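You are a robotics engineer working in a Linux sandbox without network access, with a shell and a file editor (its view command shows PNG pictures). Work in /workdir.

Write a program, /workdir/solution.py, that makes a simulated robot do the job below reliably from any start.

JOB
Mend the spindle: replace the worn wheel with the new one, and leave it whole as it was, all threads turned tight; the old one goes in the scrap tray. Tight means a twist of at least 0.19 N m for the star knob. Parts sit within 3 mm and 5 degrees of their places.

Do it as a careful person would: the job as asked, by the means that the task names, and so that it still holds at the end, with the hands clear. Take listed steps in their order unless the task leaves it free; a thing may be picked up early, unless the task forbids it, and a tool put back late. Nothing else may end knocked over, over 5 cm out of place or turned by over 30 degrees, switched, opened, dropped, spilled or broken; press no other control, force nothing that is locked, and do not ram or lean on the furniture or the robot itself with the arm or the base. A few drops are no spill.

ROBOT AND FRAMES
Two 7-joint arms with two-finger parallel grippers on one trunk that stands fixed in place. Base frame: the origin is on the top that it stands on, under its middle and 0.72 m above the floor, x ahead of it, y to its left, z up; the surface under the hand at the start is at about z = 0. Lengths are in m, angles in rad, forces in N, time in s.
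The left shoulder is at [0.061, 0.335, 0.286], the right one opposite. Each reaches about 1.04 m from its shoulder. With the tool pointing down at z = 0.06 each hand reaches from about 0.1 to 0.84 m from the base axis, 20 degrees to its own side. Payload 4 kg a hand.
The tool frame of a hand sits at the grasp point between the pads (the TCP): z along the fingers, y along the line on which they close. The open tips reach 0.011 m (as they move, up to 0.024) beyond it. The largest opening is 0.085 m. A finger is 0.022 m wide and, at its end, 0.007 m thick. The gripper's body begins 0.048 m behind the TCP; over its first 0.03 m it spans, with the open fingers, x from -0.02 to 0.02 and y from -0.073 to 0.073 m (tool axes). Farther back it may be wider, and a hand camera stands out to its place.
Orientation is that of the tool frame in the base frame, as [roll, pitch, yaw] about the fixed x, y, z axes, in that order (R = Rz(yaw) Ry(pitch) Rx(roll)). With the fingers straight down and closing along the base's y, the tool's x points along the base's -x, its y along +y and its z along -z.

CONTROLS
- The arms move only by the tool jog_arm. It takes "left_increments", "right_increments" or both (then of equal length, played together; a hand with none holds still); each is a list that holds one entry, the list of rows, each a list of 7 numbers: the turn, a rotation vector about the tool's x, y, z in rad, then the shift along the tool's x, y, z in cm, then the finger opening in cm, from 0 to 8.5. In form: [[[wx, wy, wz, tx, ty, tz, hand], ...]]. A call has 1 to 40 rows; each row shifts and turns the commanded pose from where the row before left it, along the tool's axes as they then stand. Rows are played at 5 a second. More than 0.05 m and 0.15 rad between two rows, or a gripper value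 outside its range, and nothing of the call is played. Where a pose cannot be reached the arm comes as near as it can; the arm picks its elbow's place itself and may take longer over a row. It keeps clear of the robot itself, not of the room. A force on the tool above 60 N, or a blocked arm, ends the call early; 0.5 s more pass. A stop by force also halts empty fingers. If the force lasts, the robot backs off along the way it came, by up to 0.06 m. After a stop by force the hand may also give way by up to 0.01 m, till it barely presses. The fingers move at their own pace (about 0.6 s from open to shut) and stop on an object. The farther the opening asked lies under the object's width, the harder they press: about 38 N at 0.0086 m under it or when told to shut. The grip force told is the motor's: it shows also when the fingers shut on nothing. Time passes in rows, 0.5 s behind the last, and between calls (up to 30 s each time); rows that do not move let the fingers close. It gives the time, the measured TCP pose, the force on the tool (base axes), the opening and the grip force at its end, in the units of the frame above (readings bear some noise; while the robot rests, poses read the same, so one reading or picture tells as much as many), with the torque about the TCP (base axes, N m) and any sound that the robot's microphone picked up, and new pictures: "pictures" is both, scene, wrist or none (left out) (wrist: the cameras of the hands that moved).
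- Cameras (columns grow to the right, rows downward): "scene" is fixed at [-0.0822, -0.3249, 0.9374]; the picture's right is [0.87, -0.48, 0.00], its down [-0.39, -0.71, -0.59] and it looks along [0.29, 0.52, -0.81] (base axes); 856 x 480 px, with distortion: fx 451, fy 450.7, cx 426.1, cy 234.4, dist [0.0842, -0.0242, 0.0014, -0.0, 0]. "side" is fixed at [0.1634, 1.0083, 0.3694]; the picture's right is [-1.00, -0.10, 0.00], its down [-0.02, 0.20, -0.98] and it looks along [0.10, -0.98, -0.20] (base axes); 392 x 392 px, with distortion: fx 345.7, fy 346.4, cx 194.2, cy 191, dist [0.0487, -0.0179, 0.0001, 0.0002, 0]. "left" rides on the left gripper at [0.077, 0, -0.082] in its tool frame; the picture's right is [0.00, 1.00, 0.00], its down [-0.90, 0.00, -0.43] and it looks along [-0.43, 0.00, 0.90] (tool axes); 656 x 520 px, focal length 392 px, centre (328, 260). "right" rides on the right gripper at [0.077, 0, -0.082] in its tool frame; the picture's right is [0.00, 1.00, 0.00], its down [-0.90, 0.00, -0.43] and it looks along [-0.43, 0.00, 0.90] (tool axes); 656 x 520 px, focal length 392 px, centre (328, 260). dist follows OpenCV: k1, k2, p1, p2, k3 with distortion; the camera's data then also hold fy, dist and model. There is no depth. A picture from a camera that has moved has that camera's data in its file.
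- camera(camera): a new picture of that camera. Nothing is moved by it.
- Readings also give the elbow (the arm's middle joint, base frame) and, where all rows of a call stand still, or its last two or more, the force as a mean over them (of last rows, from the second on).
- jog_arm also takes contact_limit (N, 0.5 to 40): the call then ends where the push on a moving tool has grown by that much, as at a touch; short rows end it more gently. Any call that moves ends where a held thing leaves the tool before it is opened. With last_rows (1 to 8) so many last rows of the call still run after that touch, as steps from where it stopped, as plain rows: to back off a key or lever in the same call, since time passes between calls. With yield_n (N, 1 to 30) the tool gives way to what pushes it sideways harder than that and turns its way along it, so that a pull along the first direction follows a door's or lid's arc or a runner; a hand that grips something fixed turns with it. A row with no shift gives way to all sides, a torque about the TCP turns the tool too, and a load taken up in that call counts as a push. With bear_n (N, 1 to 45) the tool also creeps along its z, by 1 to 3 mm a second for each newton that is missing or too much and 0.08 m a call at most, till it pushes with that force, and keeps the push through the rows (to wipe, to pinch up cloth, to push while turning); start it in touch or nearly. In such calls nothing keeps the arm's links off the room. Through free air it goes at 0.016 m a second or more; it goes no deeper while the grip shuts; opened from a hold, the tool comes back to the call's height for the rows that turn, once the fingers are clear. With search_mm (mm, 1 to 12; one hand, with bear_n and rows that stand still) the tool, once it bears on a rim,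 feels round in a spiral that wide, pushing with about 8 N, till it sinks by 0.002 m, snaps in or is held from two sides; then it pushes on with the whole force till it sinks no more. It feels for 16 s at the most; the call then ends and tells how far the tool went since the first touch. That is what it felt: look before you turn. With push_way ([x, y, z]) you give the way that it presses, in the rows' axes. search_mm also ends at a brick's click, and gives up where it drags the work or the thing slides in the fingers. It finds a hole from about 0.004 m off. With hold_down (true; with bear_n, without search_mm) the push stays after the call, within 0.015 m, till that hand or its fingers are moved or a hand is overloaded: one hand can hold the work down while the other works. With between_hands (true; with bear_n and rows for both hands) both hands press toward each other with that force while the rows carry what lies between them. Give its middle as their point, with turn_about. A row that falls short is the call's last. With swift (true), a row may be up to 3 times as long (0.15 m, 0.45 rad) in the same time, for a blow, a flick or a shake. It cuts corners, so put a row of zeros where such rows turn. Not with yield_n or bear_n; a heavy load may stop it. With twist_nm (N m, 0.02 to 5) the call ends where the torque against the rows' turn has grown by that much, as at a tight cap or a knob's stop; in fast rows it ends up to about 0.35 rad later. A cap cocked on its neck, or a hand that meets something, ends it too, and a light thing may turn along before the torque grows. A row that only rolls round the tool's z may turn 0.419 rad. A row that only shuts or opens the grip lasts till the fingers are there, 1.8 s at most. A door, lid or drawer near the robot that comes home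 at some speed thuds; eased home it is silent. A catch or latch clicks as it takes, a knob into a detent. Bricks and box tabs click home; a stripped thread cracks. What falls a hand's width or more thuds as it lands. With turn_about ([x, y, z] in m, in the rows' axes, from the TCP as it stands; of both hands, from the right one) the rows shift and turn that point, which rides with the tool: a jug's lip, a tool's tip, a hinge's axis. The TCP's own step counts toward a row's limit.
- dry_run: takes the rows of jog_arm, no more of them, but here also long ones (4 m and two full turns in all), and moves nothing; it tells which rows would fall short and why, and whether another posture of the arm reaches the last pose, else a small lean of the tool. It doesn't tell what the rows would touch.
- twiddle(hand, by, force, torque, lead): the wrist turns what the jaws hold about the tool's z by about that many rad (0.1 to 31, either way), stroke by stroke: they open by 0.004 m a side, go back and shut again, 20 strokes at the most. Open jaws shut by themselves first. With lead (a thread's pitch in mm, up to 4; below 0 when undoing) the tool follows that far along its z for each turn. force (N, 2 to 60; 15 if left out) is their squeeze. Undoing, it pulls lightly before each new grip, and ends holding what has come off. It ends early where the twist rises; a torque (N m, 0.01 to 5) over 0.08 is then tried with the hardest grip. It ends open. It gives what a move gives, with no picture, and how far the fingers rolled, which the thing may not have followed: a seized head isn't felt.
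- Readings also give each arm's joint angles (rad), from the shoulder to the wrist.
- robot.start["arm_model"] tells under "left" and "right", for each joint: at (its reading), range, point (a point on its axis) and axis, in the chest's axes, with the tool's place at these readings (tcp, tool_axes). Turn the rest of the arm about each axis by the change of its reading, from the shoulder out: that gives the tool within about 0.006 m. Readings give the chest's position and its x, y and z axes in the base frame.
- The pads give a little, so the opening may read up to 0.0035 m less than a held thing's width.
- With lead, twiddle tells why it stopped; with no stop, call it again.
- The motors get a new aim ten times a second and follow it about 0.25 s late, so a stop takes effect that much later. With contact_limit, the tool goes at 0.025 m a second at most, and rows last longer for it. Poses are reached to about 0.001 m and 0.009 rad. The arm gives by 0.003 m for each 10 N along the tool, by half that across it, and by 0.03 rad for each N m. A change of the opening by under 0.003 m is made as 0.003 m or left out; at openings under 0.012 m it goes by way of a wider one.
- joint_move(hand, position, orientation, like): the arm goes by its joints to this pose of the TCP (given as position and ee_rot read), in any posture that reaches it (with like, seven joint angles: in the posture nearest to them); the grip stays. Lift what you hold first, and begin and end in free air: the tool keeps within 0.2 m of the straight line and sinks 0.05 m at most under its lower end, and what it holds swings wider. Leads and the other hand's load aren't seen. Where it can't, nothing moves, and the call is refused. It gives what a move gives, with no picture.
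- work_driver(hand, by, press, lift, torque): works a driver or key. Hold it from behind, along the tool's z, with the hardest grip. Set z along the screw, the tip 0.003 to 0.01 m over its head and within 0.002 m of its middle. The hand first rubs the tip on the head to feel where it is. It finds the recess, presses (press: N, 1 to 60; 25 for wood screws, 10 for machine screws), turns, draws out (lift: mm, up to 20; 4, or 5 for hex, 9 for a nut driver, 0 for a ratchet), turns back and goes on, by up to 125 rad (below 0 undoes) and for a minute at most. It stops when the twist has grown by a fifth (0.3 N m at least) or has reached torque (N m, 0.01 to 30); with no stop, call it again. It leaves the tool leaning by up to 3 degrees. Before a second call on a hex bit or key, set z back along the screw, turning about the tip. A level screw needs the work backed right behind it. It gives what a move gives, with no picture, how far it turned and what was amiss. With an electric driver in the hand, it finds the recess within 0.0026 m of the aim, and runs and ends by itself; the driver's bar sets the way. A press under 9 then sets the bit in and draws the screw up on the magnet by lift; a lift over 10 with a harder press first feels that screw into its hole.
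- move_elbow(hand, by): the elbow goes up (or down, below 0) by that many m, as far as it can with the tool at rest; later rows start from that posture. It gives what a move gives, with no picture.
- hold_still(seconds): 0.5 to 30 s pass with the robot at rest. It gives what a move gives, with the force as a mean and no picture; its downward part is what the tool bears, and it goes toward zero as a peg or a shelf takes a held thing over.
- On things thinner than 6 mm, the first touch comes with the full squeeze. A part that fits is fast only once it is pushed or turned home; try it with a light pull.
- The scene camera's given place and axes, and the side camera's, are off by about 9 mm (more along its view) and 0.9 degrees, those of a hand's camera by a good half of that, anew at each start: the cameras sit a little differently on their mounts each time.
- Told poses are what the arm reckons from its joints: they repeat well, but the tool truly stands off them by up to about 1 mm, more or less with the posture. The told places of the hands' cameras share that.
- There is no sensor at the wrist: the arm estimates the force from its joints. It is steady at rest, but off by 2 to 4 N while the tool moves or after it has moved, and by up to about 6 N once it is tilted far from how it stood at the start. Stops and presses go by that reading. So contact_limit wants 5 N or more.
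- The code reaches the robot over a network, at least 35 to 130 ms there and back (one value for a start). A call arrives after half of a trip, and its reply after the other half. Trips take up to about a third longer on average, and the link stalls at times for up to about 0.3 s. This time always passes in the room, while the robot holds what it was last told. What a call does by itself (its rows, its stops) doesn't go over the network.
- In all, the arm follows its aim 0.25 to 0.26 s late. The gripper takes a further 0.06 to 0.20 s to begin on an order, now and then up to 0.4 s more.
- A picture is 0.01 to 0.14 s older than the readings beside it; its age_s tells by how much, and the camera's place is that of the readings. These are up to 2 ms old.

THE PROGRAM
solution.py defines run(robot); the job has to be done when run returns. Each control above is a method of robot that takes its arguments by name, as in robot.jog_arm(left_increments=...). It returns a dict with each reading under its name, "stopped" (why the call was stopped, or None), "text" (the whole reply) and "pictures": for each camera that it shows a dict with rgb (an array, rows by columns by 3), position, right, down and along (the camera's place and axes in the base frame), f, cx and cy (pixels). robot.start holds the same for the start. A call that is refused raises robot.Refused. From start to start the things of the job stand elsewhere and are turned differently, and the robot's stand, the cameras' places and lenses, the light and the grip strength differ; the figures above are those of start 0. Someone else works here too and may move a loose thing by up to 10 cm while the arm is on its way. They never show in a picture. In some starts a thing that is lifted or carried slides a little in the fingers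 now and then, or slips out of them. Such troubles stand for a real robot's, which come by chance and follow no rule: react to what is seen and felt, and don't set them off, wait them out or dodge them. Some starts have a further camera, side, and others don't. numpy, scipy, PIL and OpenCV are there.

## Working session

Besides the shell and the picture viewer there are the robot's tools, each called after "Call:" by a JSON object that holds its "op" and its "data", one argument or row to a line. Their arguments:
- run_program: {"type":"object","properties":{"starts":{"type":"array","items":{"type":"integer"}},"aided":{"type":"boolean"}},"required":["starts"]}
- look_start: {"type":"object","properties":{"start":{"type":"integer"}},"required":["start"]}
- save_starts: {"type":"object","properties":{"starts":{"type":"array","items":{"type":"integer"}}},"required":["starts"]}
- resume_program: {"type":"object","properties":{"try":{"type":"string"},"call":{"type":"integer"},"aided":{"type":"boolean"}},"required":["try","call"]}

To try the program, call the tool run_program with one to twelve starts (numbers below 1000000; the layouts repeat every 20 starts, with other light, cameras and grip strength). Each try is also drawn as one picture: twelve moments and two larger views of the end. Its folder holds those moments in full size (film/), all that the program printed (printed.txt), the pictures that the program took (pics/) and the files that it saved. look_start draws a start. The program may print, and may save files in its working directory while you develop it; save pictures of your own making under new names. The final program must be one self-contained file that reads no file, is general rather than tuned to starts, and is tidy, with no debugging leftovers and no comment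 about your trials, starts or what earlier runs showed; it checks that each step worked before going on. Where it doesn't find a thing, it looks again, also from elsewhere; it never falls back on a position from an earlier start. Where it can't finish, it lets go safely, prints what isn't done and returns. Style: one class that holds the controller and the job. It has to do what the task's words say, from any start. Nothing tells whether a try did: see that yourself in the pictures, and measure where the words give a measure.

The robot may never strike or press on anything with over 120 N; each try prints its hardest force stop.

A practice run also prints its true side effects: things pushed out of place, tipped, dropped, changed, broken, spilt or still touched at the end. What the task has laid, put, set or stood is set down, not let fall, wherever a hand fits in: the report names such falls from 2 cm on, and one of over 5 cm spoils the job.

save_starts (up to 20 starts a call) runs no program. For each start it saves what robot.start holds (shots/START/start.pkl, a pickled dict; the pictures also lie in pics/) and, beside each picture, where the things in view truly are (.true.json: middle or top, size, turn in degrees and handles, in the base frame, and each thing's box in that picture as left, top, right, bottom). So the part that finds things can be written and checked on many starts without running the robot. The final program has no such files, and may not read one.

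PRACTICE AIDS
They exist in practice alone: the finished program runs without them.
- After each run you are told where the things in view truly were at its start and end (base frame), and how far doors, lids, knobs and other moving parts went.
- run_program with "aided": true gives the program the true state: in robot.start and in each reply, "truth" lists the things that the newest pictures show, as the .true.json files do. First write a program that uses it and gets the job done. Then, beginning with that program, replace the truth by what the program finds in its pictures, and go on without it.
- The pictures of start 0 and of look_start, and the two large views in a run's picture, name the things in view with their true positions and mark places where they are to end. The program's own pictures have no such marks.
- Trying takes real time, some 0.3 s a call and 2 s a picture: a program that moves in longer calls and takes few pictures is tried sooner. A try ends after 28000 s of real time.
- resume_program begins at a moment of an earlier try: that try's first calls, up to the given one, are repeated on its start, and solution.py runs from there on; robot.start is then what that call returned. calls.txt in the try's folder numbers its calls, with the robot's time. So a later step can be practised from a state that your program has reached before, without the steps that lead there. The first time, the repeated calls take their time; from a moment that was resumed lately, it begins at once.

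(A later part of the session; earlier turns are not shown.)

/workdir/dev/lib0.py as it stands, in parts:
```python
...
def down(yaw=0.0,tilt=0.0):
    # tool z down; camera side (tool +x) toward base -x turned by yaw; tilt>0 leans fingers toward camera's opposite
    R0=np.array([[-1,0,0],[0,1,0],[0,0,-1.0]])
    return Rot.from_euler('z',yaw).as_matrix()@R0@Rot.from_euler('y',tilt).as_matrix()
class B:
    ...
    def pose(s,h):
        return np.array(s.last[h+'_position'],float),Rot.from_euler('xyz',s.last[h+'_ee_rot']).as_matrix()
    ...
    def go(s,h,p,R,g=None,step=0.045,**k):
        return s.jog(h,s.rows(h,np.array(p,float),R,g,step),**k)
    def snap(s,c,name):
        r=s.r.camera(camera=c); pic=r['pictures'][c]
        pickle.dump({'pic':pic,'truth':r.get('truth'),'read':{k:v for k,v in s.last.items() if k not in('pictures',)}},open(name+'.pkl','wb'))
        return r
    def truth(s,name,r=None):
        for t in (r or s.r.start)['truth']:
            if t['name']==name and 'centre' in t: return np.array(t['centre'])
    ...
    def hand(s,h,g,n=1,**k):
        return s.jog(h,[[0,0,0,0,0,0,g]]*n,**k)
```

Call:
{"op": "run_program", "data": {
  "starts": [1,2,18,19],
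  "aided": true
}}

```text
start 1: the program ran to its end; ended at 31 s after 148 calls; force stops 0; side effects: none; picture: runs/010_start1/film.png
truly, at the start (base frame, m): spacer ring middle [0.228, -0.168, 0.024], turned -45.0 degrees; new wheel middle [0.117, -0.02, 0.018], turned 62.0 degrees; clamping flange middle [0.228, -0.168, 0.071], turned -45.0 degrees; star knob middle [0.228, -0.168, 0.091], turned -45.0 degrees; worn wheel middle [0.228, -0.168, 0.046], turned -45.0 degrees; scrap tray top [0.402, -0.305, 0.004], turned -45.0 degrees; leaflet middle [0.421, -0.048, 0.133], turned -39.0 degrees; scrap tray middle [0.402, -0.305, 0.013], turned -45.0 degrees
truly, at the end (base frame, m): spacer ring middle [0.228, -0.168, 0.024], turned -45.0 degrees; new wheel middle [0.117, -0.02, 0.018], turned 62.0 degrees; clamping flange middle [0.228, -0.168, 0.071], turned -45.0 degrees; star knob middle [0.228, -0.168, 0.091], turned -45.0 degrees; worn wheel middle [0.228, -0.168, 0.046], turned -45.0 degrees; scrap tray top [0.402, -0.305, 0.004], turned -45.0 degrees
-0.35, -1.0, -0.21] w=0.0853 gf=0.0 stop=stopped in row 13 (left hand): the arm was blocked; the commanded pose is now the measured one
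   TEXT: ['the left forearm leant on something, up to 34 N', 'stops so far: 1']
[0.342, -0.07, 0.279, 1.567, 0.058, 1.524, 2.035] [0.0358, 0.344, 0.7059]
t=8.1 right p=[0.3606, -0.5198, 0.4199] rot=[3.138, 0.0, 1.743] F=[-0.3, 1.2, -0.4] T=[0.02, 0.0, 0.02] w=0.0853 gf=0.0 stop=None
   TEXT: ['stops so far: 1']
[0.384, 0.73, 2.087, 1.419, -0.705, 2.025, -3.058] [0.3299, -0.2368, 0.596]
wheel [ 0.117 -0.02   0.   ]
right 0 aaaaaaaaaaaaa
right 0.3 aaaaaa.aaaaaa
right -0.3 .aa..aaaaaaa.
right 0.6 aaaaa...a...a
right -0.6 ..a...aaaaa..
left 0 OOOOOOOOOOOOO
left 0.3 OOOOOOOOOOOOO
left -0.3 OO..OOOOOOOOO
left 0.6 OOOOOO.....OO
left -0.6 .....OOOOOOO.
t=20.5 right p=[0.2565, -0.1145, 0.4186] rot=[-3.135, 0.0, 2.951] F=[0.2, -1.0, -1.3] T=[0.1, 0.0, 0.05] w=0.0853 gf=0.0 stop=None
   TEXT: ['right hand out of reach, approached as far as the arm can: row 10 (row 10: joint 6, 7 at its end (1 is at the shoulder); short by 0.023 m and 0.052 rad)', 'stops so far: 1']
[1.885, 0.764, 2.302, 1.571, -0.611, 2.049, -3.065]
t=21.4 right p=[0.259, -0.1136, 0.4186] rot=[-3.14, -0.009, 2.962] F=[-1.2, -0.5, -1.2] T=[0.08, -0.17, -0.02] w=0.0853 gf=0.0 stop=None
   TEXT: ['right hand out of reach, approached as far as the arm can: row 1 (row 1: joint 6, 7 at its end (1 is at the shoulder); short by 0.018 m and 0.105 rad)', 'stops so far: 1']
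[1.873, 0.756, 2.288, 1.567, -0.616, 2.051, -3.06]
t=24.8 right p=[0.3594, -0.5196, 0.4188] rot=[3.14, -0.005, 1.738] F=[-0.1, 0.4, -2.3] T=[-0.08, 0.0, 0.0] w=0.0853 gf=0.0 stop=None
   TEXT: ['stops so far: 1']
t=27.3 left p=[0.2378, 0.05, 0.4213] rot=[-3.14, -0.009, 3.136] F=[0.0, -1.0, 0.3] T=[0.17, -0.2, 0.03] w=0.0853 gf=0.1 stop=None
   TEXT: ['stops so far: 1']
[0.777, 0.054, -0.23, 1.44, 0.003, 1.653, 2.14]
t=28.5 left p=[0.3017, 0.0497, 0.4204] rot=[-3.14, -0.394, -3.142] F=[-0.6, -2.4, 1.9] T=[0.31, -0.27, -0.16] w=0.0853 gf=0.1 stop=None
   TEXT: ['stops so far: 1']
[0.572, 0.351, -0.134, 1.143, -0.223, 1.944, 2.384]
t=30.7 left p=[0.3285, 0.2927, 0.4201] rot=[3.081, -0.195, -2.423] F=[0.3, -1.7, -0.6] T=[0.27, 0.01, 0.01] w=0.0853 gf=0.0 stop=stopped in row 8 (left hand): the arm was blocked (forearm on something outside); the commanded pose is now the measured one
   TEXT: ['the left forearm leant on something, up to 51 N', 'hardest press of base, trunk or arm so far: 49 N', 'stops so far: 2']

start 2: the program ran to its end; ended at 34 s after 148 calls; force stops 0; side effects: none; picture: runs/010_start2/film.png
truly, at the start (base frame, m): spacer ring middle [0.193, 0.07, 0.024], turned -90.0 degrees; new wheel middle [0.155, 0.366, 0.018], turned -24.0 degrees; clamping flange middle [0.193, 0.07, 0.071], turned -90.0 degrees; star knob middle [0.193, 0.07, 0.091], turned -90.0 degrees; worn wheel middle [0.193, 0.07, 0.046], turned -90.0 degrees; scrap tray top [0.218, -0.15, 0.004], turned -90.0 degrees; leaflet middle [0.49, 0.023, 0.133], turned -77.0 degrees; scrap tray middle [0.218, -0.15, 0.013], turned -90.0 degrees
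truly, at the end (base frame, m): spacer ring middle [0.193, 0.07, 0.024], turned -90.0 degrees; new wheel middle [0.155, 0.366, 0.018], turned -24.0 degrees; clamping flange middle [0.193, 0.07, 0.071], turned -90.0 degrees; star knob middle [0.193, 0.07, 0.091], turned -90.0 degrees; worn wheel middle [0.193, 0.07, 0.046], turned -90.0 degrees; scrap tray top [0.218, -0.15, 0.004], turned -90.0 degrees
t=1.4 left p=[0.4304, 0.3868, 0.4204] rot=[3.14, 0.002, 3.142] F=[0.5, -1.4, 0.2] T=[0.11, 0.16, 0.12] w=0.0852 gf=0.1 stop=None
t=2.4 right p=[0.3756, 0.005, 0.42] rot=[3.14, 0.002, 3.14] F=[1.1, 0.5, -0.2] T=[-0.02, 0.21, 0.16] w=0.0852 gf=0.2 stop=None
t=5.0 left p=[0.3601, 0.5201, 0.4198] rot=[-3.14, 0.003, -1.742] F=[-0.2, -1.2, 1.4] T=[0.17, 0.07, 0.15] w=0.0852 gf=0.0 stop=None
[0.387, 0.733, 2.091, 1.422, -0.703, 2.021, -3.058] [0.3299, 0.2361, 0.5949]
t=8.7 right p=[0.3621, -0.5193, 0.4201] rot=[-3.138, 0.0, 1.743] F=[0.0, 0.7, 0.2] T=[-0.02, 0.11, 0.16] w=0.0852 gf=0.2 stop=None
[0.056, 0.108, 0.717, 1.405, -0.07, 1.658, 2.396] [0.11, -0.3339, 0.7039]
wheel [0.155 0.366 0.   ]
right 0 .............
right 0.3 .............
right -0.3 .........a...
right 0.6 ...aa........
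right -0.6 ..........a..
left 0 .............
left 0.3 .............
left -0.3 .............
left 0.6 ..aaaa.......
left -0.6 ........aaaa.
t=22.2 right p=[0.2405, -0.0516, 0.4199] rot=[3.138, 0.006, 3.14] F=[-0.9, 1.7, -0.8] T=[-0.4, 0.04, 0.23] w=0.0852 gf=0.1 stop=None
[0.792, 0.045, -0.216, 1.452, 0.014, 1.637, 2.133]
t=23.4 right p=[0.2995, -0.0503, 0.42] rot=[-3.138, -0.4, 3.14] F=[-0.2, 1.7, -1.1] T=[-0.14, 0.14, 0.17] w=0.0852 gf=0.1 stop=None
[0.614, 0.349, -0.072, 1.147, -0.241, 1.953, 2.4]
t=27.1 right p=[0.3611, -0.5177, 0.4185] rot=[-3.141, -0.002, 1.742] F=[0.3, 2.1, -0.7] T=[-0.28, 0.16, 0.15] w=0.0852 gf=0.1 stop=None
t=29.7 left p=[0.2578, 0.1148, 0.4205] rot=[-3.137, 0.002, -2.951] F=[-0.7, -0.4, -1.5] T=[0.0, 0.08, 0.06] w=0.0852 gf=0.1 stop=None
   TEXT: ['left hand out of reach, approached as far as the arm can: row 10 (row 10: joint 6, 7 at its end (1 is at the shoulder); short by 0.024 m and 0.052 rad)']
[1.881, 0.761, 2.309, 1.571, -0.618, 2.053, -3.06]
t=30.6 left p=[0.2597, 0.1137, 0.4196] rot=[-3.135, -0.01, -2.958] F=[-0.1, -1.0, -1.1] T=[0.17, 0.24, 0.17] w=0.0852 gf=0.1 stop=None
   TEXT: ['left hand out of reach, approached as far as the arm can: row 1 (row 1: joint 6, 7 at its end (1 is at the shoulder); short by 0.018 m and 0.105 rad)']
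[1.868, 0.754, 2.293, 1.567, -0.623, 2.056, -3.056]
t=33.4 left p=[0.3607, 0.5206, 0.4202] rot=[3.14, 0.0, -1.745] F=[-0.4, -0.9, 0.4] T=[0.16, 0.11, 0.16] w=0.0852 gf=0.0 stop=None

start 18: the program ran to its end; ended at 37 s after 148 calls; force stops 0; side effects: none; picture: runs/010_start18/film.png
truly, at the start (base frame, m): spacer ring middle [0.243, 0.02, 0.024], turned -90.0 degrees; new wheel middle [0.108, 0.04, 0.018], turned 64.0 degrees; clamping flange middle [0.243, 0.02, 0.071], turned -90.0 degrees; star knob middle [0.243, 0.02, 0.091], turned -90.0 degrees; worn wheel middle [0.243, 0.02, 0.046], turned -90.0 degrees; scrap tray top [0.268, -0.2, 0.004], turned -90.0 degrees; leaflet middle [0.548, 0.049, 0.133], turned -102.0 degrees; scrap tray middle [0.268, -0.2, 0.013], turned -90.0 degrees
truly, at the end (base frame, m): spacer ring middle [0.243, 0.02, 0.024], turned -90.0 degrees; new wheel middle [0.108, 0.04, 0.018], turned 64.0 degrees; clamping flange middle [0.243, 0.02, 0.071], turned -90.0 degrees; star knob middle [0.243, 0.02, 0.091], turned -90.0 degrees; worn wheel middle [0.243, 0.02, 0.046], turned -90.0 degrees; scrap tray top [0.268, -0.2, 0.004], turned -90.0 degrees
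t=1.2 left p=[0.441, 0.1304, 0.4204] rot=[-3.14, 0.004, 3.141] F=[1.5, 0.7, -0.9] T=[-0.09, 0.15, 0.02] w=0.0851 gf=0.1 stop=None
t=2.4 right p=[0.4873, -0.2394, 0.4205] rot=[3.14, 0.003, 3.142] F=[0.8, 0.4, -0.2] T=[-0.27, 0.19, 0.08] w=0.0851 gf=0.1 stop=None
t=5.3 left p=[0.3588, 0.5203, 0.4201] rot=[3.136, -0.002, -1.744] F=[2.3, -0.4, 0.6] T=[0.18, 0.24, 0.03] w=0.0851 gf=0.0 stop=None
[-0.642, 0.103, -0.084, 1.388, 0.01, 1.656, 2.302] [0.091, 0.36, 0.704]
t=8.0 right p=[0.3604, -0.5215, 0.4208] rot=[3.141, 0.0, 1.74] F=[-0.4, 0.0, -0.4] T=[-0.04, 0.07, 0.04] w=0.0851 gf=0.1 stop=None
[-1.257, 0.171, -0.843, 1.367, 0.129, 1.66, 2.173] [0.0738, -0.396, 0.7011]
wheel [0.108 0.04  0.   ]
right 0 OOOOOOOOOOOOO
right 0.3 OOOOOOOOOOOOO
right -0.3 OO..OOOOOOOOO
right 0.6 OOOOOO.....OO
right -0.6 .....OOOOOOO.
left 0 OOOOOOOOOOOOO
left 0.3 OOOOOO..OOOOO
left -0.3 ..O..OOOOOOa.
left 0.6 OOOOO.......O
left -0.6 ......OOOOO..
t=23.3 right p=[0.2392, -0.0502, 0.4187] rot=[-3.141, -0.005, -3.138] F=[1.8, -0.6, 1.3] T=[0.01, 0.38, 0.12] w=0.0851 gf=0.0 stop=None
[-1.028, -0.356, -1.475, 1.428, -0.363, 1.742, 2.642]
t=26.0 right p=[0.2992, -0.0487, 0.4198] rot=[3.14, -0.394, -3.138] F=[-0.4, -1.3, 0.1] T=[0.27, -0.06, -0.03] w=0.0851 gf=0.0 stop=None
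[-2.105, -0.405, -2.429, 1.138, -0.431, 2.047, 2.698]
t=28.9 right p=[0.358, -0.5215, 0.4214] rot=[-3.138, -0.002, 1.74] F=[0.8, 0.8, 0.0] T=[-0.12, 0.22, 0.06] w=0.0851 gf=0.0 stop=None
t=31.9 left p=[0.2403, 0.0493, 0.4185] rot=[3.14, 0.005, -3.14] F=[0.7, 1.3, -0.3] T=[-0.13, 0.07, -0.07] w=0.0851 gf=0.1 stop=None
[0.136, 0.115, -0.981, 1.433, 0.103, 1.642, 2.033]
t=33.2 left p=[0.3008, 0.0511, 0.4196] rot=[-3.137, -0.403, 3.14] F=[-0.1, 1.6, 0.6] T=[-0.15, 0.0, 0.1] w=0.0851 gf=0.0 stop=None
[0.126, 0.49, -0.969, 1.129, 0.047, 1.915, 2.079]
t=36.9 left p=[0.3604, 0.5186, 0.4221] rot=[3.14, 0.003, -1.744] F=[1.0, 0.8, -0.1] T=[-0.13, 0.06, -0.1] w=0.0851 gf=0.1 stop=None

start 19: the program ran to its end; ended at 33 s after 148 calls; force stops 0; side effects: none; picture: runs/010_start19/film.png
truly, at the start (base frame, m): spacer ring middle [0.193, -0.03, 0.024], turned -90.0 degrees; new wheel middle [0.063, 0.222, 0.018], turned -42.0 degrees; clamping flange middle [0.193, -0.03, 0.071], turned -90.0 degrees; star knob middle [0.193, -0.03, 0.091], turned -90.0 degrees; worn wheel middle [0.193, -0.03, 0.046], turned -90.0 degrees; scrap tray top [0.218, -0.25, 0.004], turned -90.0 degrees; leaflet middle [0.503, -0.022, 0.133], turned -87.0 degrees; scrap tray middle [0.218, -0.25, 0.013], turned -90.0 degrees
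truly, at the end (base frame, m): spacer ring middle [0.193, -0.03, 0.024], turned -90.0 degrees; new wheel middle [0.063, 0.222, 0.018], turned -42.0 degrees; clamping flange middle [0.193, -0.03, 0.071], turned -90.0 degrees; star knob middle [0.193, -0.03, 0.091], turned -90.0 degrees; worn wheel middle [0.193, -0.03, 0.046], turned -90.0 degrees; scrap tray top [0.218, -0.25, 0.004], turned -90.0 degrees
t=1.2 left p=[0.4343, 0.1508, 0.4204] rot=[-3.138, 0.002, 3.14] F=[-0.1, -1.4, -1.8] T=[0.25, -0.17, 0.03] w=0.0853 gf=0.0 stop=None
t=2.4 right p=[0.4464, -0.31, 0.4203] rot=[3.14, 0.003, 3.14] F=[-0.3, 1.4, -0.8] T=[-0.21, -0.06, 0.04] w=0.0853 gf=0.2 stop=None
t=5.9 left p=[0.3599, 0.5192, 0.4201] rot=[-3.142, 0.0, -1.74] F=[0.7, 0.5, 0.3] T=[0.03, -0.02, -0.09] w=0.0853 gf=0.0 stop=None
[-0.674, 0.101, -0.124, 1.389, 0.012, 1.651, 2.293] [0.0888, 0.3597, 0.704]
t=8.4 right p=[0.3606, -0.5202, 0.4203] rot=[3.14, -0.006, 1.74] F=[0.9, 1.2, 1.0] T=[-0.15, 0.26, 0.15] w=0.0853 gf=0.0 stop=None
[-1.539, 0.358, -1.421, 1.361, 0.353, 1.716, 1.922] [0.054, -0.4722, 0.6821]
wheel [0.063 0.222 0.   ]
right 0 aa.........aa
right 0.3 ....aa.aO....
right -0.3 OOO.......OOO
right 0.6 ....OOOOO....
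right -0.6 OOO.......OOO
left 0 .............
left 0.3 .............
left -0.3 .............
left 0.6 OOO.......OOO
left -0.6 ....OOOOO....
t=19.8 right p=[0.2383, -0.0509, 0.4177] rot=[-3.135, 0.002, -3.14] F=[-1.5, 1.5, 0.7] T=[-0.22, -0.23, -0.01] w=0.0853 gf=0.0 stop=None
[-1.543, -0.075, -2.416, 1.443, -0.045, 1.646, 2.267]
t=21.8 right p=[0.2996, -0.0489, 0.4183] rot=[-3.138, -0.407, -3.14] F=[-0.6, -1.4, -0.9] T=[0.19, -0.01, -0.01] w=0.0853 gf=0.0 stop=None
[-2.135, -0.408, -2.471, 1.134, -0.422, 2.049, 2.69]
t=24.6 right p=[0.3598, -0.5209, 0.4184] rot=[3.141, -0.004, 1.738] F=[0.3, 0.9, -0.4] T=[-0.08, 0.06, 0.1] w=0.0853 gf=0.0 stop=None
t=28.2 left p=[0.2408, 0.0515, 0.4202] rot=[-3.138, 0.004, -3.14] F=[0.2, -1.0, -0.9] T=[0.1, -0.07, 0.07] w=0.0853 gf=0.0 stop=None
[0.049, 0.126, -1.075, 1.431, 0.112, 1.646, 2.028]
t=29.4 left p=[0.2996, 0.0502, 0.4205] rot=[-3.14, -0.401, -3.14] F=[-0.2, -0.5, -1.1] T=[0.19, 0.16, -0.05] w=0.0853 gf=0.0 stop=None
[0.115, 0.503, -1.014, 1.127, 0.068, 1.918, 2.049]
t=33.0 left p=[0.3621, 0.518, 0.421] rot=[3.14, 0.005, -1.744] F=[0.3, 0.0, -1.0] T=[0.25, -0.12, -0.08] w=0.0853 gf=0.0 stop=None
```

```bash
cd /workdir; for d in $(ls -d runs/* | tail -4); do echo $d; grep -v '^t=' $d/printed.txt | cut -c1-250; done
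```

```text
runs/010_start1
   TEXT: ['the left forearm leant on something, up to 34 N', 'stops so far: 1']
[0.342, -0.07, 0.279, 1.567, 0.058, 1.524, 2.035] [0.0358, 0.344, 0.7059]
   TEXT: ['stops so far: 1']
[0.384, 0.73, 2.087, 1.419, -0.705, 2.025, -3.058] [0.3299, -0.2368, 0.596]
wheel [ 0.117 -0.02   0.   ]
right 0 aaaaaaaaaaaaa
right 0.3 aaaaaa.aaaaaa
right -0.3 .aa..aaaaaaa.
right 0.6 aaaaa...a...a
right -0.6 ..a...aaaaa..
left 0 OOOOOOOOOOOOO
left 0.3 OOOOOOOOOOOOO
left -0.3 OO..OOOOOOOOO
left 0.6 OOOOOO.....OO
left -0.6 .....OOOOOOO.
   TEXT: ['right hand out of reach, approached as far as the arm can: row 10 (row 10: joint 6, 7 at its end (1 is at the shoulder); short by 0.023 m and 0.052 rad)', 'stops so far: 1']
[1.885, 0.764, 2.302, 1.571, -0.611, 2.049, -3.065]
   TEXT: ['right hand out of reach, approached as far as the arm can: row 1 (row 1: joint 6, 7 at its end (1 is at the shoulder); short by 0.018 m and 0.105 rad)', 'stops so far: 1']
[1.873, 0.756, 2.288, 1.567, -0.616, 2.051, -3.06]
   TEXT: ['stops so far: 1']
   TEXT: ['stops so far: 1']
[0.777, 0.054, -0.23, 1.44, 0.003, 1.653, 2.14]
   TEXT: ['stops so far: 1']
[0.572, 0.351, -0.134, 1.143, -0.223, 1.944, 2.384]
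   TEXT: ['the left forearm leant on something, up to 51 N', 'hardest press of base, trunk or arm so far: 49 N', 'stops so far: 2']
runs/010_start18
[-0.642, 0.103, -0.084, 1.388, 0.01, 1.656, 2.302] [0.091, 0.36, 0.704]
[-1.257, 0.171, -0.843, 1.367, 0.129, 1.66, 2.173] [0.0738, -0.396, 0.7011]
wheel [0.108 0.04  0.   ]
right 0 OOOOOOOOOOOOO
right 0.3 OOOOOOOOOOOOO
right -0.3 OO..OOOOOOOOO
right 0.6 OOOOOO.....OO
right -0.6 .....OOOOOOO.
left 0 OOOOOOOOOOOOO
left 0.3 OOOOOO..OOOOO
left -0.3 ..O..OOOOOOa.
left 0.6 OOOOO.......O
left -0.6 ......OOOOO..
[-1.028, -0.356, -1.475, 1.428, -0.363, 1.742, 2.642]
[-2.105, -0.405, -2.429, 1.138, -0.431, 2.047, 2.698]
[0.136, 0.115, -0.981, 1.433, 0.103, 1.642, 2.033]
[0.126, 0.49, -0.969, 1.129, 0.047, 1.915, 2.079]
runs/010_start19
[-0.674, 0.101, -0.124, 1.389, 0.012, 1.651, 2.293] [0.0888, 0.3597, 0.704]
[-1.539, 0.358, -1.421, 1.361, 0.353, 1.716, 1.922] [0.054, -0.4722, 0.6821]
wheel [0.063 0.222 0.   ]
right 0 aa.........aa
right 0.3 ....aa.aO....
right -0.3 OOO.......OOO
right 0.6 ....OOOOO....
right -0.6 OOO.......OOO
left 0 .............
left 0.3 .............
left -0.3 .............
left 0.6 OOO.......OOO
left -0.6 ....OOOOO....
[-1.543, -0.075, -2.416, 1.443, -0.045, 1.646, 2.267]
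[-2.135, -0.408, -2.471, 1.134, -0.422, 2.049, 2.69]
[0.049, 0.126, -1.075, 1.431, 0.112, 1.646, 2.028]
[0.115, 0.503, -1.014, 1.127, 0.068, 1.918, 2.049]
runs/010_start2
[0.387, 0.733, 2.091, 1.422, -0.703, 2.021, -3.058] [0.3299, 0.2361, 0.5949]
[0.056, 0.108, 0.717, 1.405, -0.07, 1.658, 2.396] [0.11, -0.3339, 0.7039]
wheel [0.155 0.366 0.   ]
right 0 .............
right 0.3 .............
right -0.3 .........a...
right 0.6 ...aa........
right -0.6 ..........a..
left 0 .............
left 0.3 .............
left -0.3 .............
left 0.6 ..aaaa.......
left -0.6 ........aaaa.
[0.792, 0.045, -0.216, 1.452, 0.014, 1.637, 2.133]
[0.614, 0.349, -0.072, 1.147, -0.241, 1.953, 2.4]
   TEXT: ['left hand out of reach, approached as far as the arm can: row 10 (row 10: joint 6, 7 at its end (1 is at the shoulder); short by 0.024 m and 0.052 rad)']
[1.881, 0.761, 2.309, 1.571, -0.618, 2.053, -3.06]
   TEXT: ['left hand out of reach, approached as far as the arm can: row 1 (row 1: joint 6, 7 at its end (1 is at the shoulder); short by 0.018 m and 0.105 rad)']
[1.868, 0.754, 2.293, 1.567, -0.623, 2.056, -3.056]
```

```bash
cd /workdir; ls runs/010_start1/film; head -6 runs/010_start1/printed.txt | cut -c1-260; python3 -c "
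import cv2; print(cv2.imread('runs/010_start1/film.png').shape)"
```

```text
00_0s.png
01_5s.png
02_5s.png
03_8s.png
04_8s.png
05_13s.png
06_13s.png
07_20s.png
08_20s.png
09_27s.png
10_27s.png
11_31s.png
t=1.3 left p=[0.4537, -0.08, 0.4201] rot=[-3.138, 0.003, -3.14] F=[0.5, -2.6, 0.1] T=[0.56, 0.04, -0.04] w=0.0853 gf=0.0 stop=None
t=2.1 right p=[0.4098, -0.4314, 0.4206] rot=[-3.14, 0.004, -3.14] F=[0.3, 0.8, -2.4] T=[-0.06, -0.01, 0.08] w=0.0853 gf=0.1 stop=None
t=5.3 left p=[0.3849, 0.3277, 0.4206] rot=[-3.054, 0.087, -2.093] F=[-6.1, 9.9, -8.2] T=[-0.35, -1.0, -0.21] w=0.0853 gf=0.0 stop=stopped in row 13 (left hand): the arm was blocked; the commanded pose is now the measured one
   TEXT: ['the left forearm leant on something, up to 34 N', 'stops so far: 1']
[0.342, -0.07, 0.279, 1.567, 0.058, 1.524, 2.035] [0.0358, 0.344, 0.7059]
t=8.1 right p=[0.3606, -0.5198, 0.4199] rot=[3.138, 0.0, 1.743] F=[-0.3, 1.2, -0.4] T=[0.02, 0.0, 0.02] w=0.0853 gf=0.0 stop=None
(1000, 1280, 3)
```

View /workdir/runs/010_start1/film.png

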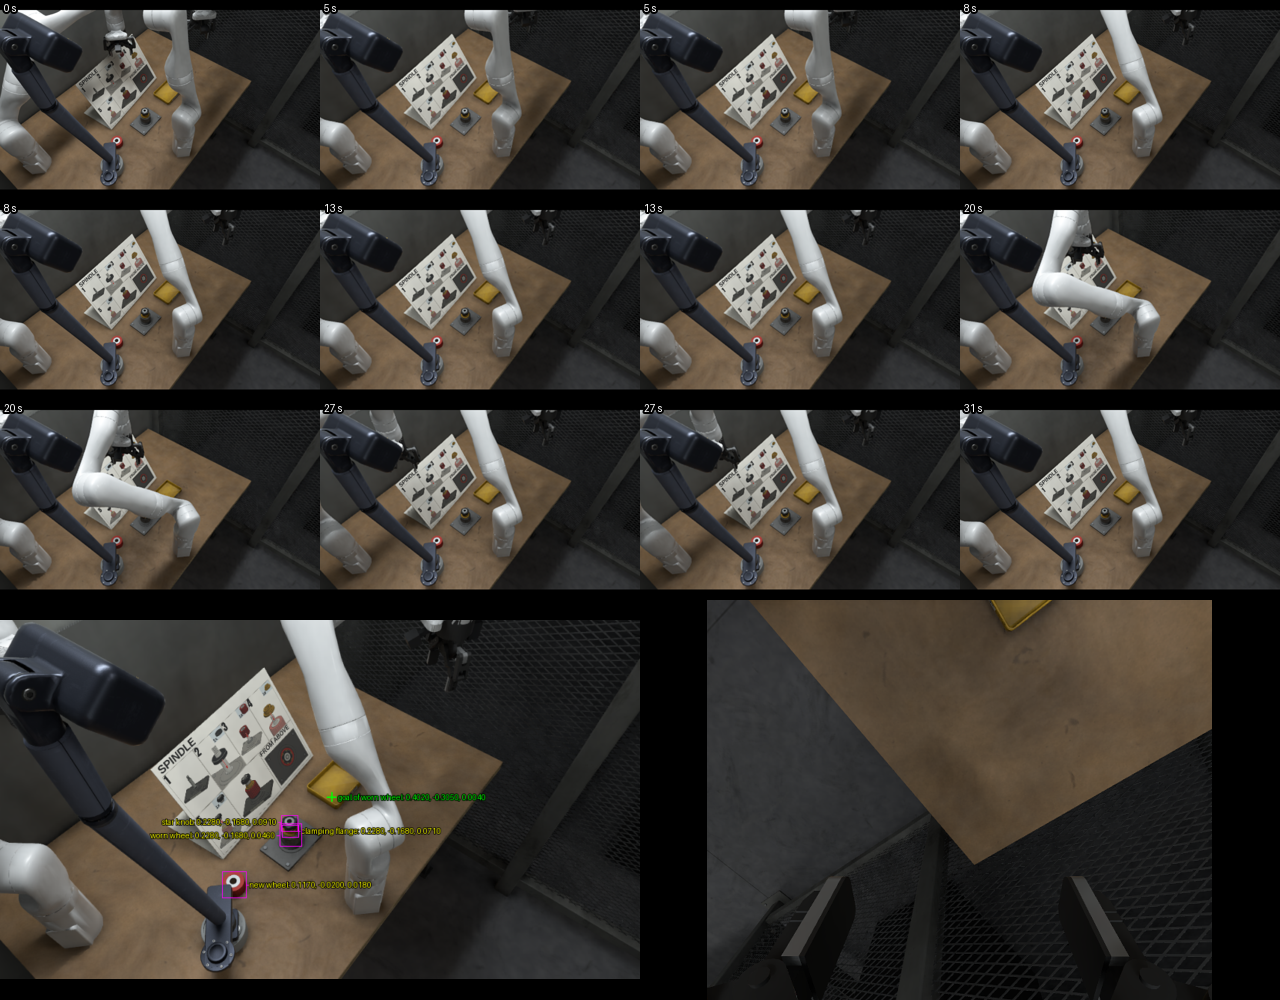

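```bash
cd /workdir; cat > dev/e9.py <<'E'
import builtins
LOG=open('log.txt','w')
def print(*a,**k): builtins.print(*a,**k,file=LOG,flush=True)
class C(B):
    def show(s,h):
        l=s.last
        t=[x for x in l['truth'] if 'centre' in x]
        st={x['name']:(x['centre'],x['tilt'],x['yaw']) for x in t}
        ch={k:v for k,v in st.items() if k!='new wheel' and getattr(s,'st',{}).get(k,v)!=v}
        s.st={**getattr(s,'st',{}),**st}
        w=s.st['new wheel']; p,R=s.pose(h)
        extra=[x for x in l['text'].split('\n') if not x.startswith(('left_','right_','time_s','chest')) and 'joints allow' not in x]
        print(f"t={l['time_s']:.1f} p={p} w={l[h+'_grip_width']} wheel={w} inhand={R.T@(np.array(w[0])-p)}",ch or '',extra or '')
def run(robot):
    b=C(robot); h='right'
    S=b.truth('star knob'); S[2]=0
    W=b.truth('new wheel'); W[2]=0
    R=down(-0.6)
    p=b.pose('left')[0]; b.go('left',[p[0],p[1],0.36],down()); b.go('left',[0.36,0.45,0.38],down(0.9))
    p=b.pose(h)[0]; b.go(h,[p[0],p[1],0.36],down()); b.go(h,S+[0,0,0.36],R); b.snap('scene','s0'); b.go(h,S+[0,0,0.18],R)
    for k in range(4):
        b.go(h,W+[0,0,0.16],R,g=8.5); b.snap(h,f'h{k}')
        W=np.array(b.st['new wheel'][0]); W[2]=0
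        b.go(h,W+[0,0,0.08],R); b.snap(h,f'l{k}')
        W2=np.array(b.st['new wheel'][0]); W2[2]=0
        if np.linalg.norm(W2-W)>0.003:
            W=W2; b.go(h,W+[0,0,0.08],R)
        if b.st['new wheel'][1] not in (0,180): break
        b.go(h,W+[0,0,0.03],R,step=0.015)
        b.hand(h,4.0,2)
        b.go(h,W+[0,0,0.06],R,step=0.02)
        b.go(h,W+[0,0,0.16],R,step=0.03)
        b.go(h,(W+S)/2+[0,0,0.16],R,step=0.03)
        b.go(h,S+[0,0,0.16],R,step=0.03); b.snap(h,f'c{k}')
        b.hand(h,4.0,5)
        b.go(h,W+[0,0,0.16],R,step=0.03)
        if b.last[h+'_grip_width']<0.045:
            b.snap('scene',f'drop{k}'); b.hand(h,8.5,5); continue
        b.go(h,W+[0,0,0.05],R,step=0.03)
        b.go(h,W+[0,0,0.02],R,contact_limit=6)
        b.hand(h,8.5)
    b.go(h,W+[0,0,0.16],R,g=8.5)
E
cat dev/lib0.py dev/e9.py > solution.py
```

```text
(no output)
```

Call:
{"op": "run_program", "data": {
  "starts": [4,5,12,13,24,25,32,33],
  "aided": true
}}

```text
start 4: the program ran to its end; ended at 78 s after 71 calls; force stops 0; side effects: none; picture: runs/011_start4/film.png
truly, at the start (base frame, m): spacer ring middle [0.243, 0.02, 0.024], turned -90.0 degrees; new wheel middle [0.363, 0.034, 0.018], turned 88.0 degrees; clamping flange middle [0.243, 0.02, 0.071], turned -90.0 degrees; star knob middle [0.243, 0.02, 0.091], turned -90.0 degrees; worn wheel middle [0.243, 0.02, 0.046], turned -90.0 degrees; scrap tray top [0.268, -0.2, 0.004], turned -90.0 degrees; leaflet middle [0.572, 0.084, 0.133], turned -86.0 degrees; scrap tray middle [0.268, -0.2, 0.013], turned -90.0 degrees
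truly, at the end (base frame, m): spacer ring middle [0.243, 0.02, 0.024], turned -90.0 degrees; new wheel middle [0.361, 0.036, 0.018], turned 88.0 degrees; clamping flange middle [0.243, 0.02, 0.071], turned -90.0 degrees; star knob middle [0.243, 0.02, 0.091], turned -90.0 degrees; worn wheel middle [0.243, 0.02, 0.046], turned -90.0 degrees; scrap tray top [0.268, -0.2, 0.004], turned -90.0 degrees; leaflet middle [0.572, 0.084, 0.133], turned -86.0 degrees; scrap tray middle [0.268, -0.2, 0.013], turned -90.0 degrees

start 5: the program ran to its end; ended at 55 s after 67 calls; force stops 0; side effects: none; picture: runs/011_start5/film.png
truly, at the start (base frame, m): spacer ring middle [0.243, -0.03, 0.024], turned -90.0 degrees; new wheel middle [0.276, 0.12, 0.018], turned -37.0 degrees; clamping flange middle [0.243, -0.03, 0.071], turned -90.0 degrees; star knob middle [0.243, -0.03, 0.091], turned -90.0 degrees; worn wheel middle [0.243, -0.03, 0.046], turned -90.0 degrees; scrap tray top [0.268, -0.25, 0.004], turned -90.0 degrees; leaflet middle [0.526, 0.054, 0.133], turned -82.0 degrees; scrap tray middle [0.268, -0.25, 0.013], turned -90.0 degrees
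truly, at the end (base frame, m): spacer ring middle [0.243, -0.03, 0.024], turned -90.0 degrees; new wheel middle [0.276, 0.12, 0.018], turned -37.0 degrees; clamping flange middle [0.243, -0.03, 0.071], turned -90.0 degrees; star knob middle [0.243, -0.03, 0.091], turned -90.0 degrees; worn wheel middle [0.243, -0.03, 0.046], turned -90.0 degrees; scrap tray top [0.268, -0.25, 0.004], turned -90.0 degrees; leaflet middle [0.526, 0.054, 0.133], turned -82.0 degrees; scrap tray middle [0.268, -0.25, 0.013], turned -90.0 degrees

start 12: the program ran to its end; ended at 81 s after 71 calls; force stops 0; side effects: none; picture: runs/011_start12/film.png
truly, at the start (base frame, m): spacer ring middle [0.243, 0.02, 0.024], turned -90.0 degrees; new wheel middle [0.356, 0.151, 0.018], turned -1.0 degrees; clamping flange middle [0.243, 0.02, 0.071], turned -90.0 degrees; star knob middle [0.243, 0.02, 0.091], turned -90.0 degrees; worn wheel middle [0.243, 0.02, 0.046], turned -90.0 degrees; scrap tray top [0.268, -0.2, 0.004], turned -90.0 degrees; leaflet middle [0.539, 0.003, 0.133], turned -91.0 degrees; scrap tray middle [0.268, -0.2, 0.013], turned -90.0 degrees
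truly, at the end (base frame, m): spacer ring middle [0.243, 0.02, 0.024], turned -90.0 degrees; new wheel middle [0.355, 0.15, 0.018], turned 9.0 degrees; clamping flange middle [0.243, 0.02, 0.071], turned -90.0 degrees; star knob middle [0.243, 0.02, 0.091], turned -90.0 degrees; worn wheel middle [0.243, 0.02, 0.046], turned -90.0 degrees; scrap tray top [0.268, -0.2, 0.004], turned -90.0 degrees; leaflet middle [0.539, 0.003, 0.133], turned -91.0 degrees; scrap tray middle [0.268, -0.2, 0.013], turned -90.0 degrees

start 13: the program ran to its end; ended at 77 s after 71 calls; force stops 0; side effects: none; picture: runs/011_start13/film.png
truly, at the start (base frame, m): spacer ring middle [0.243, -0.03, 0.024], turned -90.0 degrees; new wheel middle [0.374, 0.029, 0.018], turned -81.0 degrees; clamping flange middle [0.243, -0.03, 0.071], turned -90.0 degrees; star knob middle [0.243, -0.03, 0.091], turned -90.0 degrees; worn wheel middle [0.243, -0.03, 0.046], turned -90.0 degrees; scrap tray top [0.268, -0.25, 0.004], turned -90.0 degrees; leaflet middle [0.548, 0.033, 0.133], turned -92.0 degrees; scrap tray middle [0.268, -0.25, 0.013], turned -90.0 degrees
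truly, at the end (base frame, m): spacer ring middle [0.243, -0.03, 0.024], turned -90.0 degrees; new wheel middle [0.375, 0.029, 0.018], turned -80.0 degrees; clamping flange middle [0.243, -0.03, 0.071], turned -90.0 degrees; star knob middle [0.243, -0.03, 0.091], turned -90.0 degrees; worn wheel middle [0.243, -0.03, 0.046], turned -90.0 degrees; scrap tray top [0.268, -0.25, 0.004], turned -90.0 degrees; leaflet middle [0.548, 0.033, 0.133], turned -92.0 degrees; scrap tray middle [0.268, -0.25, 0.013], turned -90.0 degrees

start 24: the program ran to its end; ended at 89 s after 71 calls; force stops 0; side effects: none; picture: runs/011_start24/film.png
truly, at the start (base frame, m): spacer ring middle [0.243, 0.02, 0.024], turned -90.0 degrees; new wheel middle [0.363, 0.034, 0.018], turned 88.0 degrees; clamping flange middle [0.243, 0.02, 0.071], turned -90.0 degrees; star knob middle [0.243, 0.02, 0.091], turned -90.0 degrees; worn wheel middle [0.243, 0.02, 0.046], turned -90.0 degrees; scrap tray top [0.268, -0.2, 0.004], turned -90.0 degrees; leaflet middle [0.572, 0.084, 0.133], turned -86.0 degrees; scrap tray middle [0.268, -0.2, 0.013], turned -90.0 degrees
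truly, at the end (base frame, m): spacer ring middle [0.243, 0.02, 0.024], turned -90.0 degrees; new wheel middle [0.362, 0.036, 0.018], turned 88.0 degrees; clamping flange middle [0.243, 0.02, 0.071], turned -90.0 degrees; star knob middle [0.243, 0.02, 0.091], turned -90.0 degrees; worn wheel middle [0.243, 0.02, 0.046], turned -90.0 degrees; scrap tray top [0.268, -0.2, 0.004], turned -90.0 degrees; leaflet middle [0.572, 0.084, 0.133], turned -86.0 degrees; scrap tray middle [0.268, -0.2, 0.013], turned -90.0 degrees

start 25: the program ran to its end; ended at 79 s after 71 calls; force stops 0; side effects: none; picture: runs/011_start25/film.png
truly, at the start (base frame, m): spacer ring middle [0.243, -0.03, 0.024], turned -90.0 degrees; new wheel middle [0.276, 0.12, 0.018], turned -37.0 degrees; clamping flange middle [0.243, -0.03, 0.071], turned -90.0 degrees; star knob middle [0.243, -0.03, 0.091], turned -90.0 degrees; worn wheel middle [0.243, -0.03, 0.046], turned -90.0 degrees; scrap tray top [0.268, -0.25, 0.004], turned -90.0 degrees; leaflet middle [0.526, 0.054, 0.133], turned -82.0 degrees; scrap tray middle [0.268, -0.25, 0.013], turned -90.0 degrees
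truly, at the end (base frame, m): spacer ring middle [0.243, -0.03, 0.024], turned -90.0 degrees; new wheel middle [0.276, 0.118, 0.018], turned -45.0 degrees; clamping flange middle [0.243, -0.03, 0.071], turned -90.0 degrees; star knob middle [0.243, -0.03, 0.091], turned -90.0 degrees; worn wheel middle [0.243, -0.03, 0.046], turned -90.0 degrees; scrap tray top [0.268, -0.25, 0.004], turned -90.0 degrees; leaflet middle [0.526, 0.054, 0.133], turned -82.0 degrees; scrap tray middle [0.268, -0.25, 0.013], turned -90.0 degrees

start 32: the program ran to its end; ended at 82 s after 71 calls; force stops 0; side effects: none; picture: runs/011_start32/film.png
truly, at the start (base frame, m): spacer ring middle [0.243, 0.02, 0.024], turned -90.0 degrees; new wheel middle [0.356, 0.151, 0.018], turned -1.0 degrees; clamping flange middle [0.243, 0.02, 0.071], turned -90.0 degrees; star knob middle [0.243, 0.02, 0.091], turned -90.0 degrees; worn wheel middle [0.243, 0.02, 0.046], turned -90.0 degrees; scrap tray top [0.268, -0.2, 0.004], turned -90.0 degrees; leaflet middle [0.539, 0.003, 0.133], turned -91.0 degrees; scrap tray middle [0.268, -0.2, 0.013], turned -90.0 degrees
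truly, at the end (base frame, m): spacer ring middle [0.243, 0.02, 0.024], turned -90.0 degrees; new wheel middle [0.356, 0.151, 0.018], turned -1.0 degrees; clamping flange middle [0.243, 0.02, 0.071], turned -90.0 degrees; star knob middle [0.243, 0.02, 0.091], turned -90.0 degrees; worn wheel middle [0.243, 0.02, 0.046], turned -90.0 degrees; scrap tray top [0.268, -0.2, 0.004], turned -90.0 degrees; leaflet middle [0.539, 0.003, 0.133], turned -91.0 degrees; scrap tray middle [0.268, -0.2, 0.013], turned -90.0 degrees

start 33: the program ran to its end; ended at 59 s after 67 calls; force stops 0; side effects: none; picture: runs/011_start33/film.png
truly, at the start (base frame, m): spacer ring middle [0.243, -0.03, 0.024], turned -90.0 degrees; new wheel middle [0.374, 0.029, 0.018], turned -81.0 degrees; clamping flange middle [0.243, -0.03, 0.071], turned -90.0 degrees; star knob middle [0.243, -0.03, 0.091], turned -90.0 degrees; worn wheel middle [0.243, -0.03, 0.046], turned -90.0 degrees; scrap tray top [0.268, -0.25, 0.004], turned -90.0 degrees; leaflet middle [0.548, 0.033, 0.133], turned -92.0 degrees; scrap tray middle [0.268, -0.25, 0.013], turned -90.0 degrees
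truly, at the end (base frame, m): spacer ring middle [0.243, -0.03, 0.024], turned -90.0 degrees; new wheel middle [0.374, 0.029, 0.018], turned -81.0 degrees; clamping flange middle [0.243, -0.03, 0.071], turned -90.0 degrees; star knob middle [0.243, -0.03, 0.091], turned -90.0 degrees; worn wheel middle [0.243, -0.03, 0.046], turned -90.0 degrees; scrap tray top [0.268, -0.25, 0.004], turned -90.0 degrees; leaflet middle [0.548, 0.033, 0.133], turned -92.0 degrees; scrap tray middle [0.268, -0.25, 0.013], turned -90.0 degrees
```

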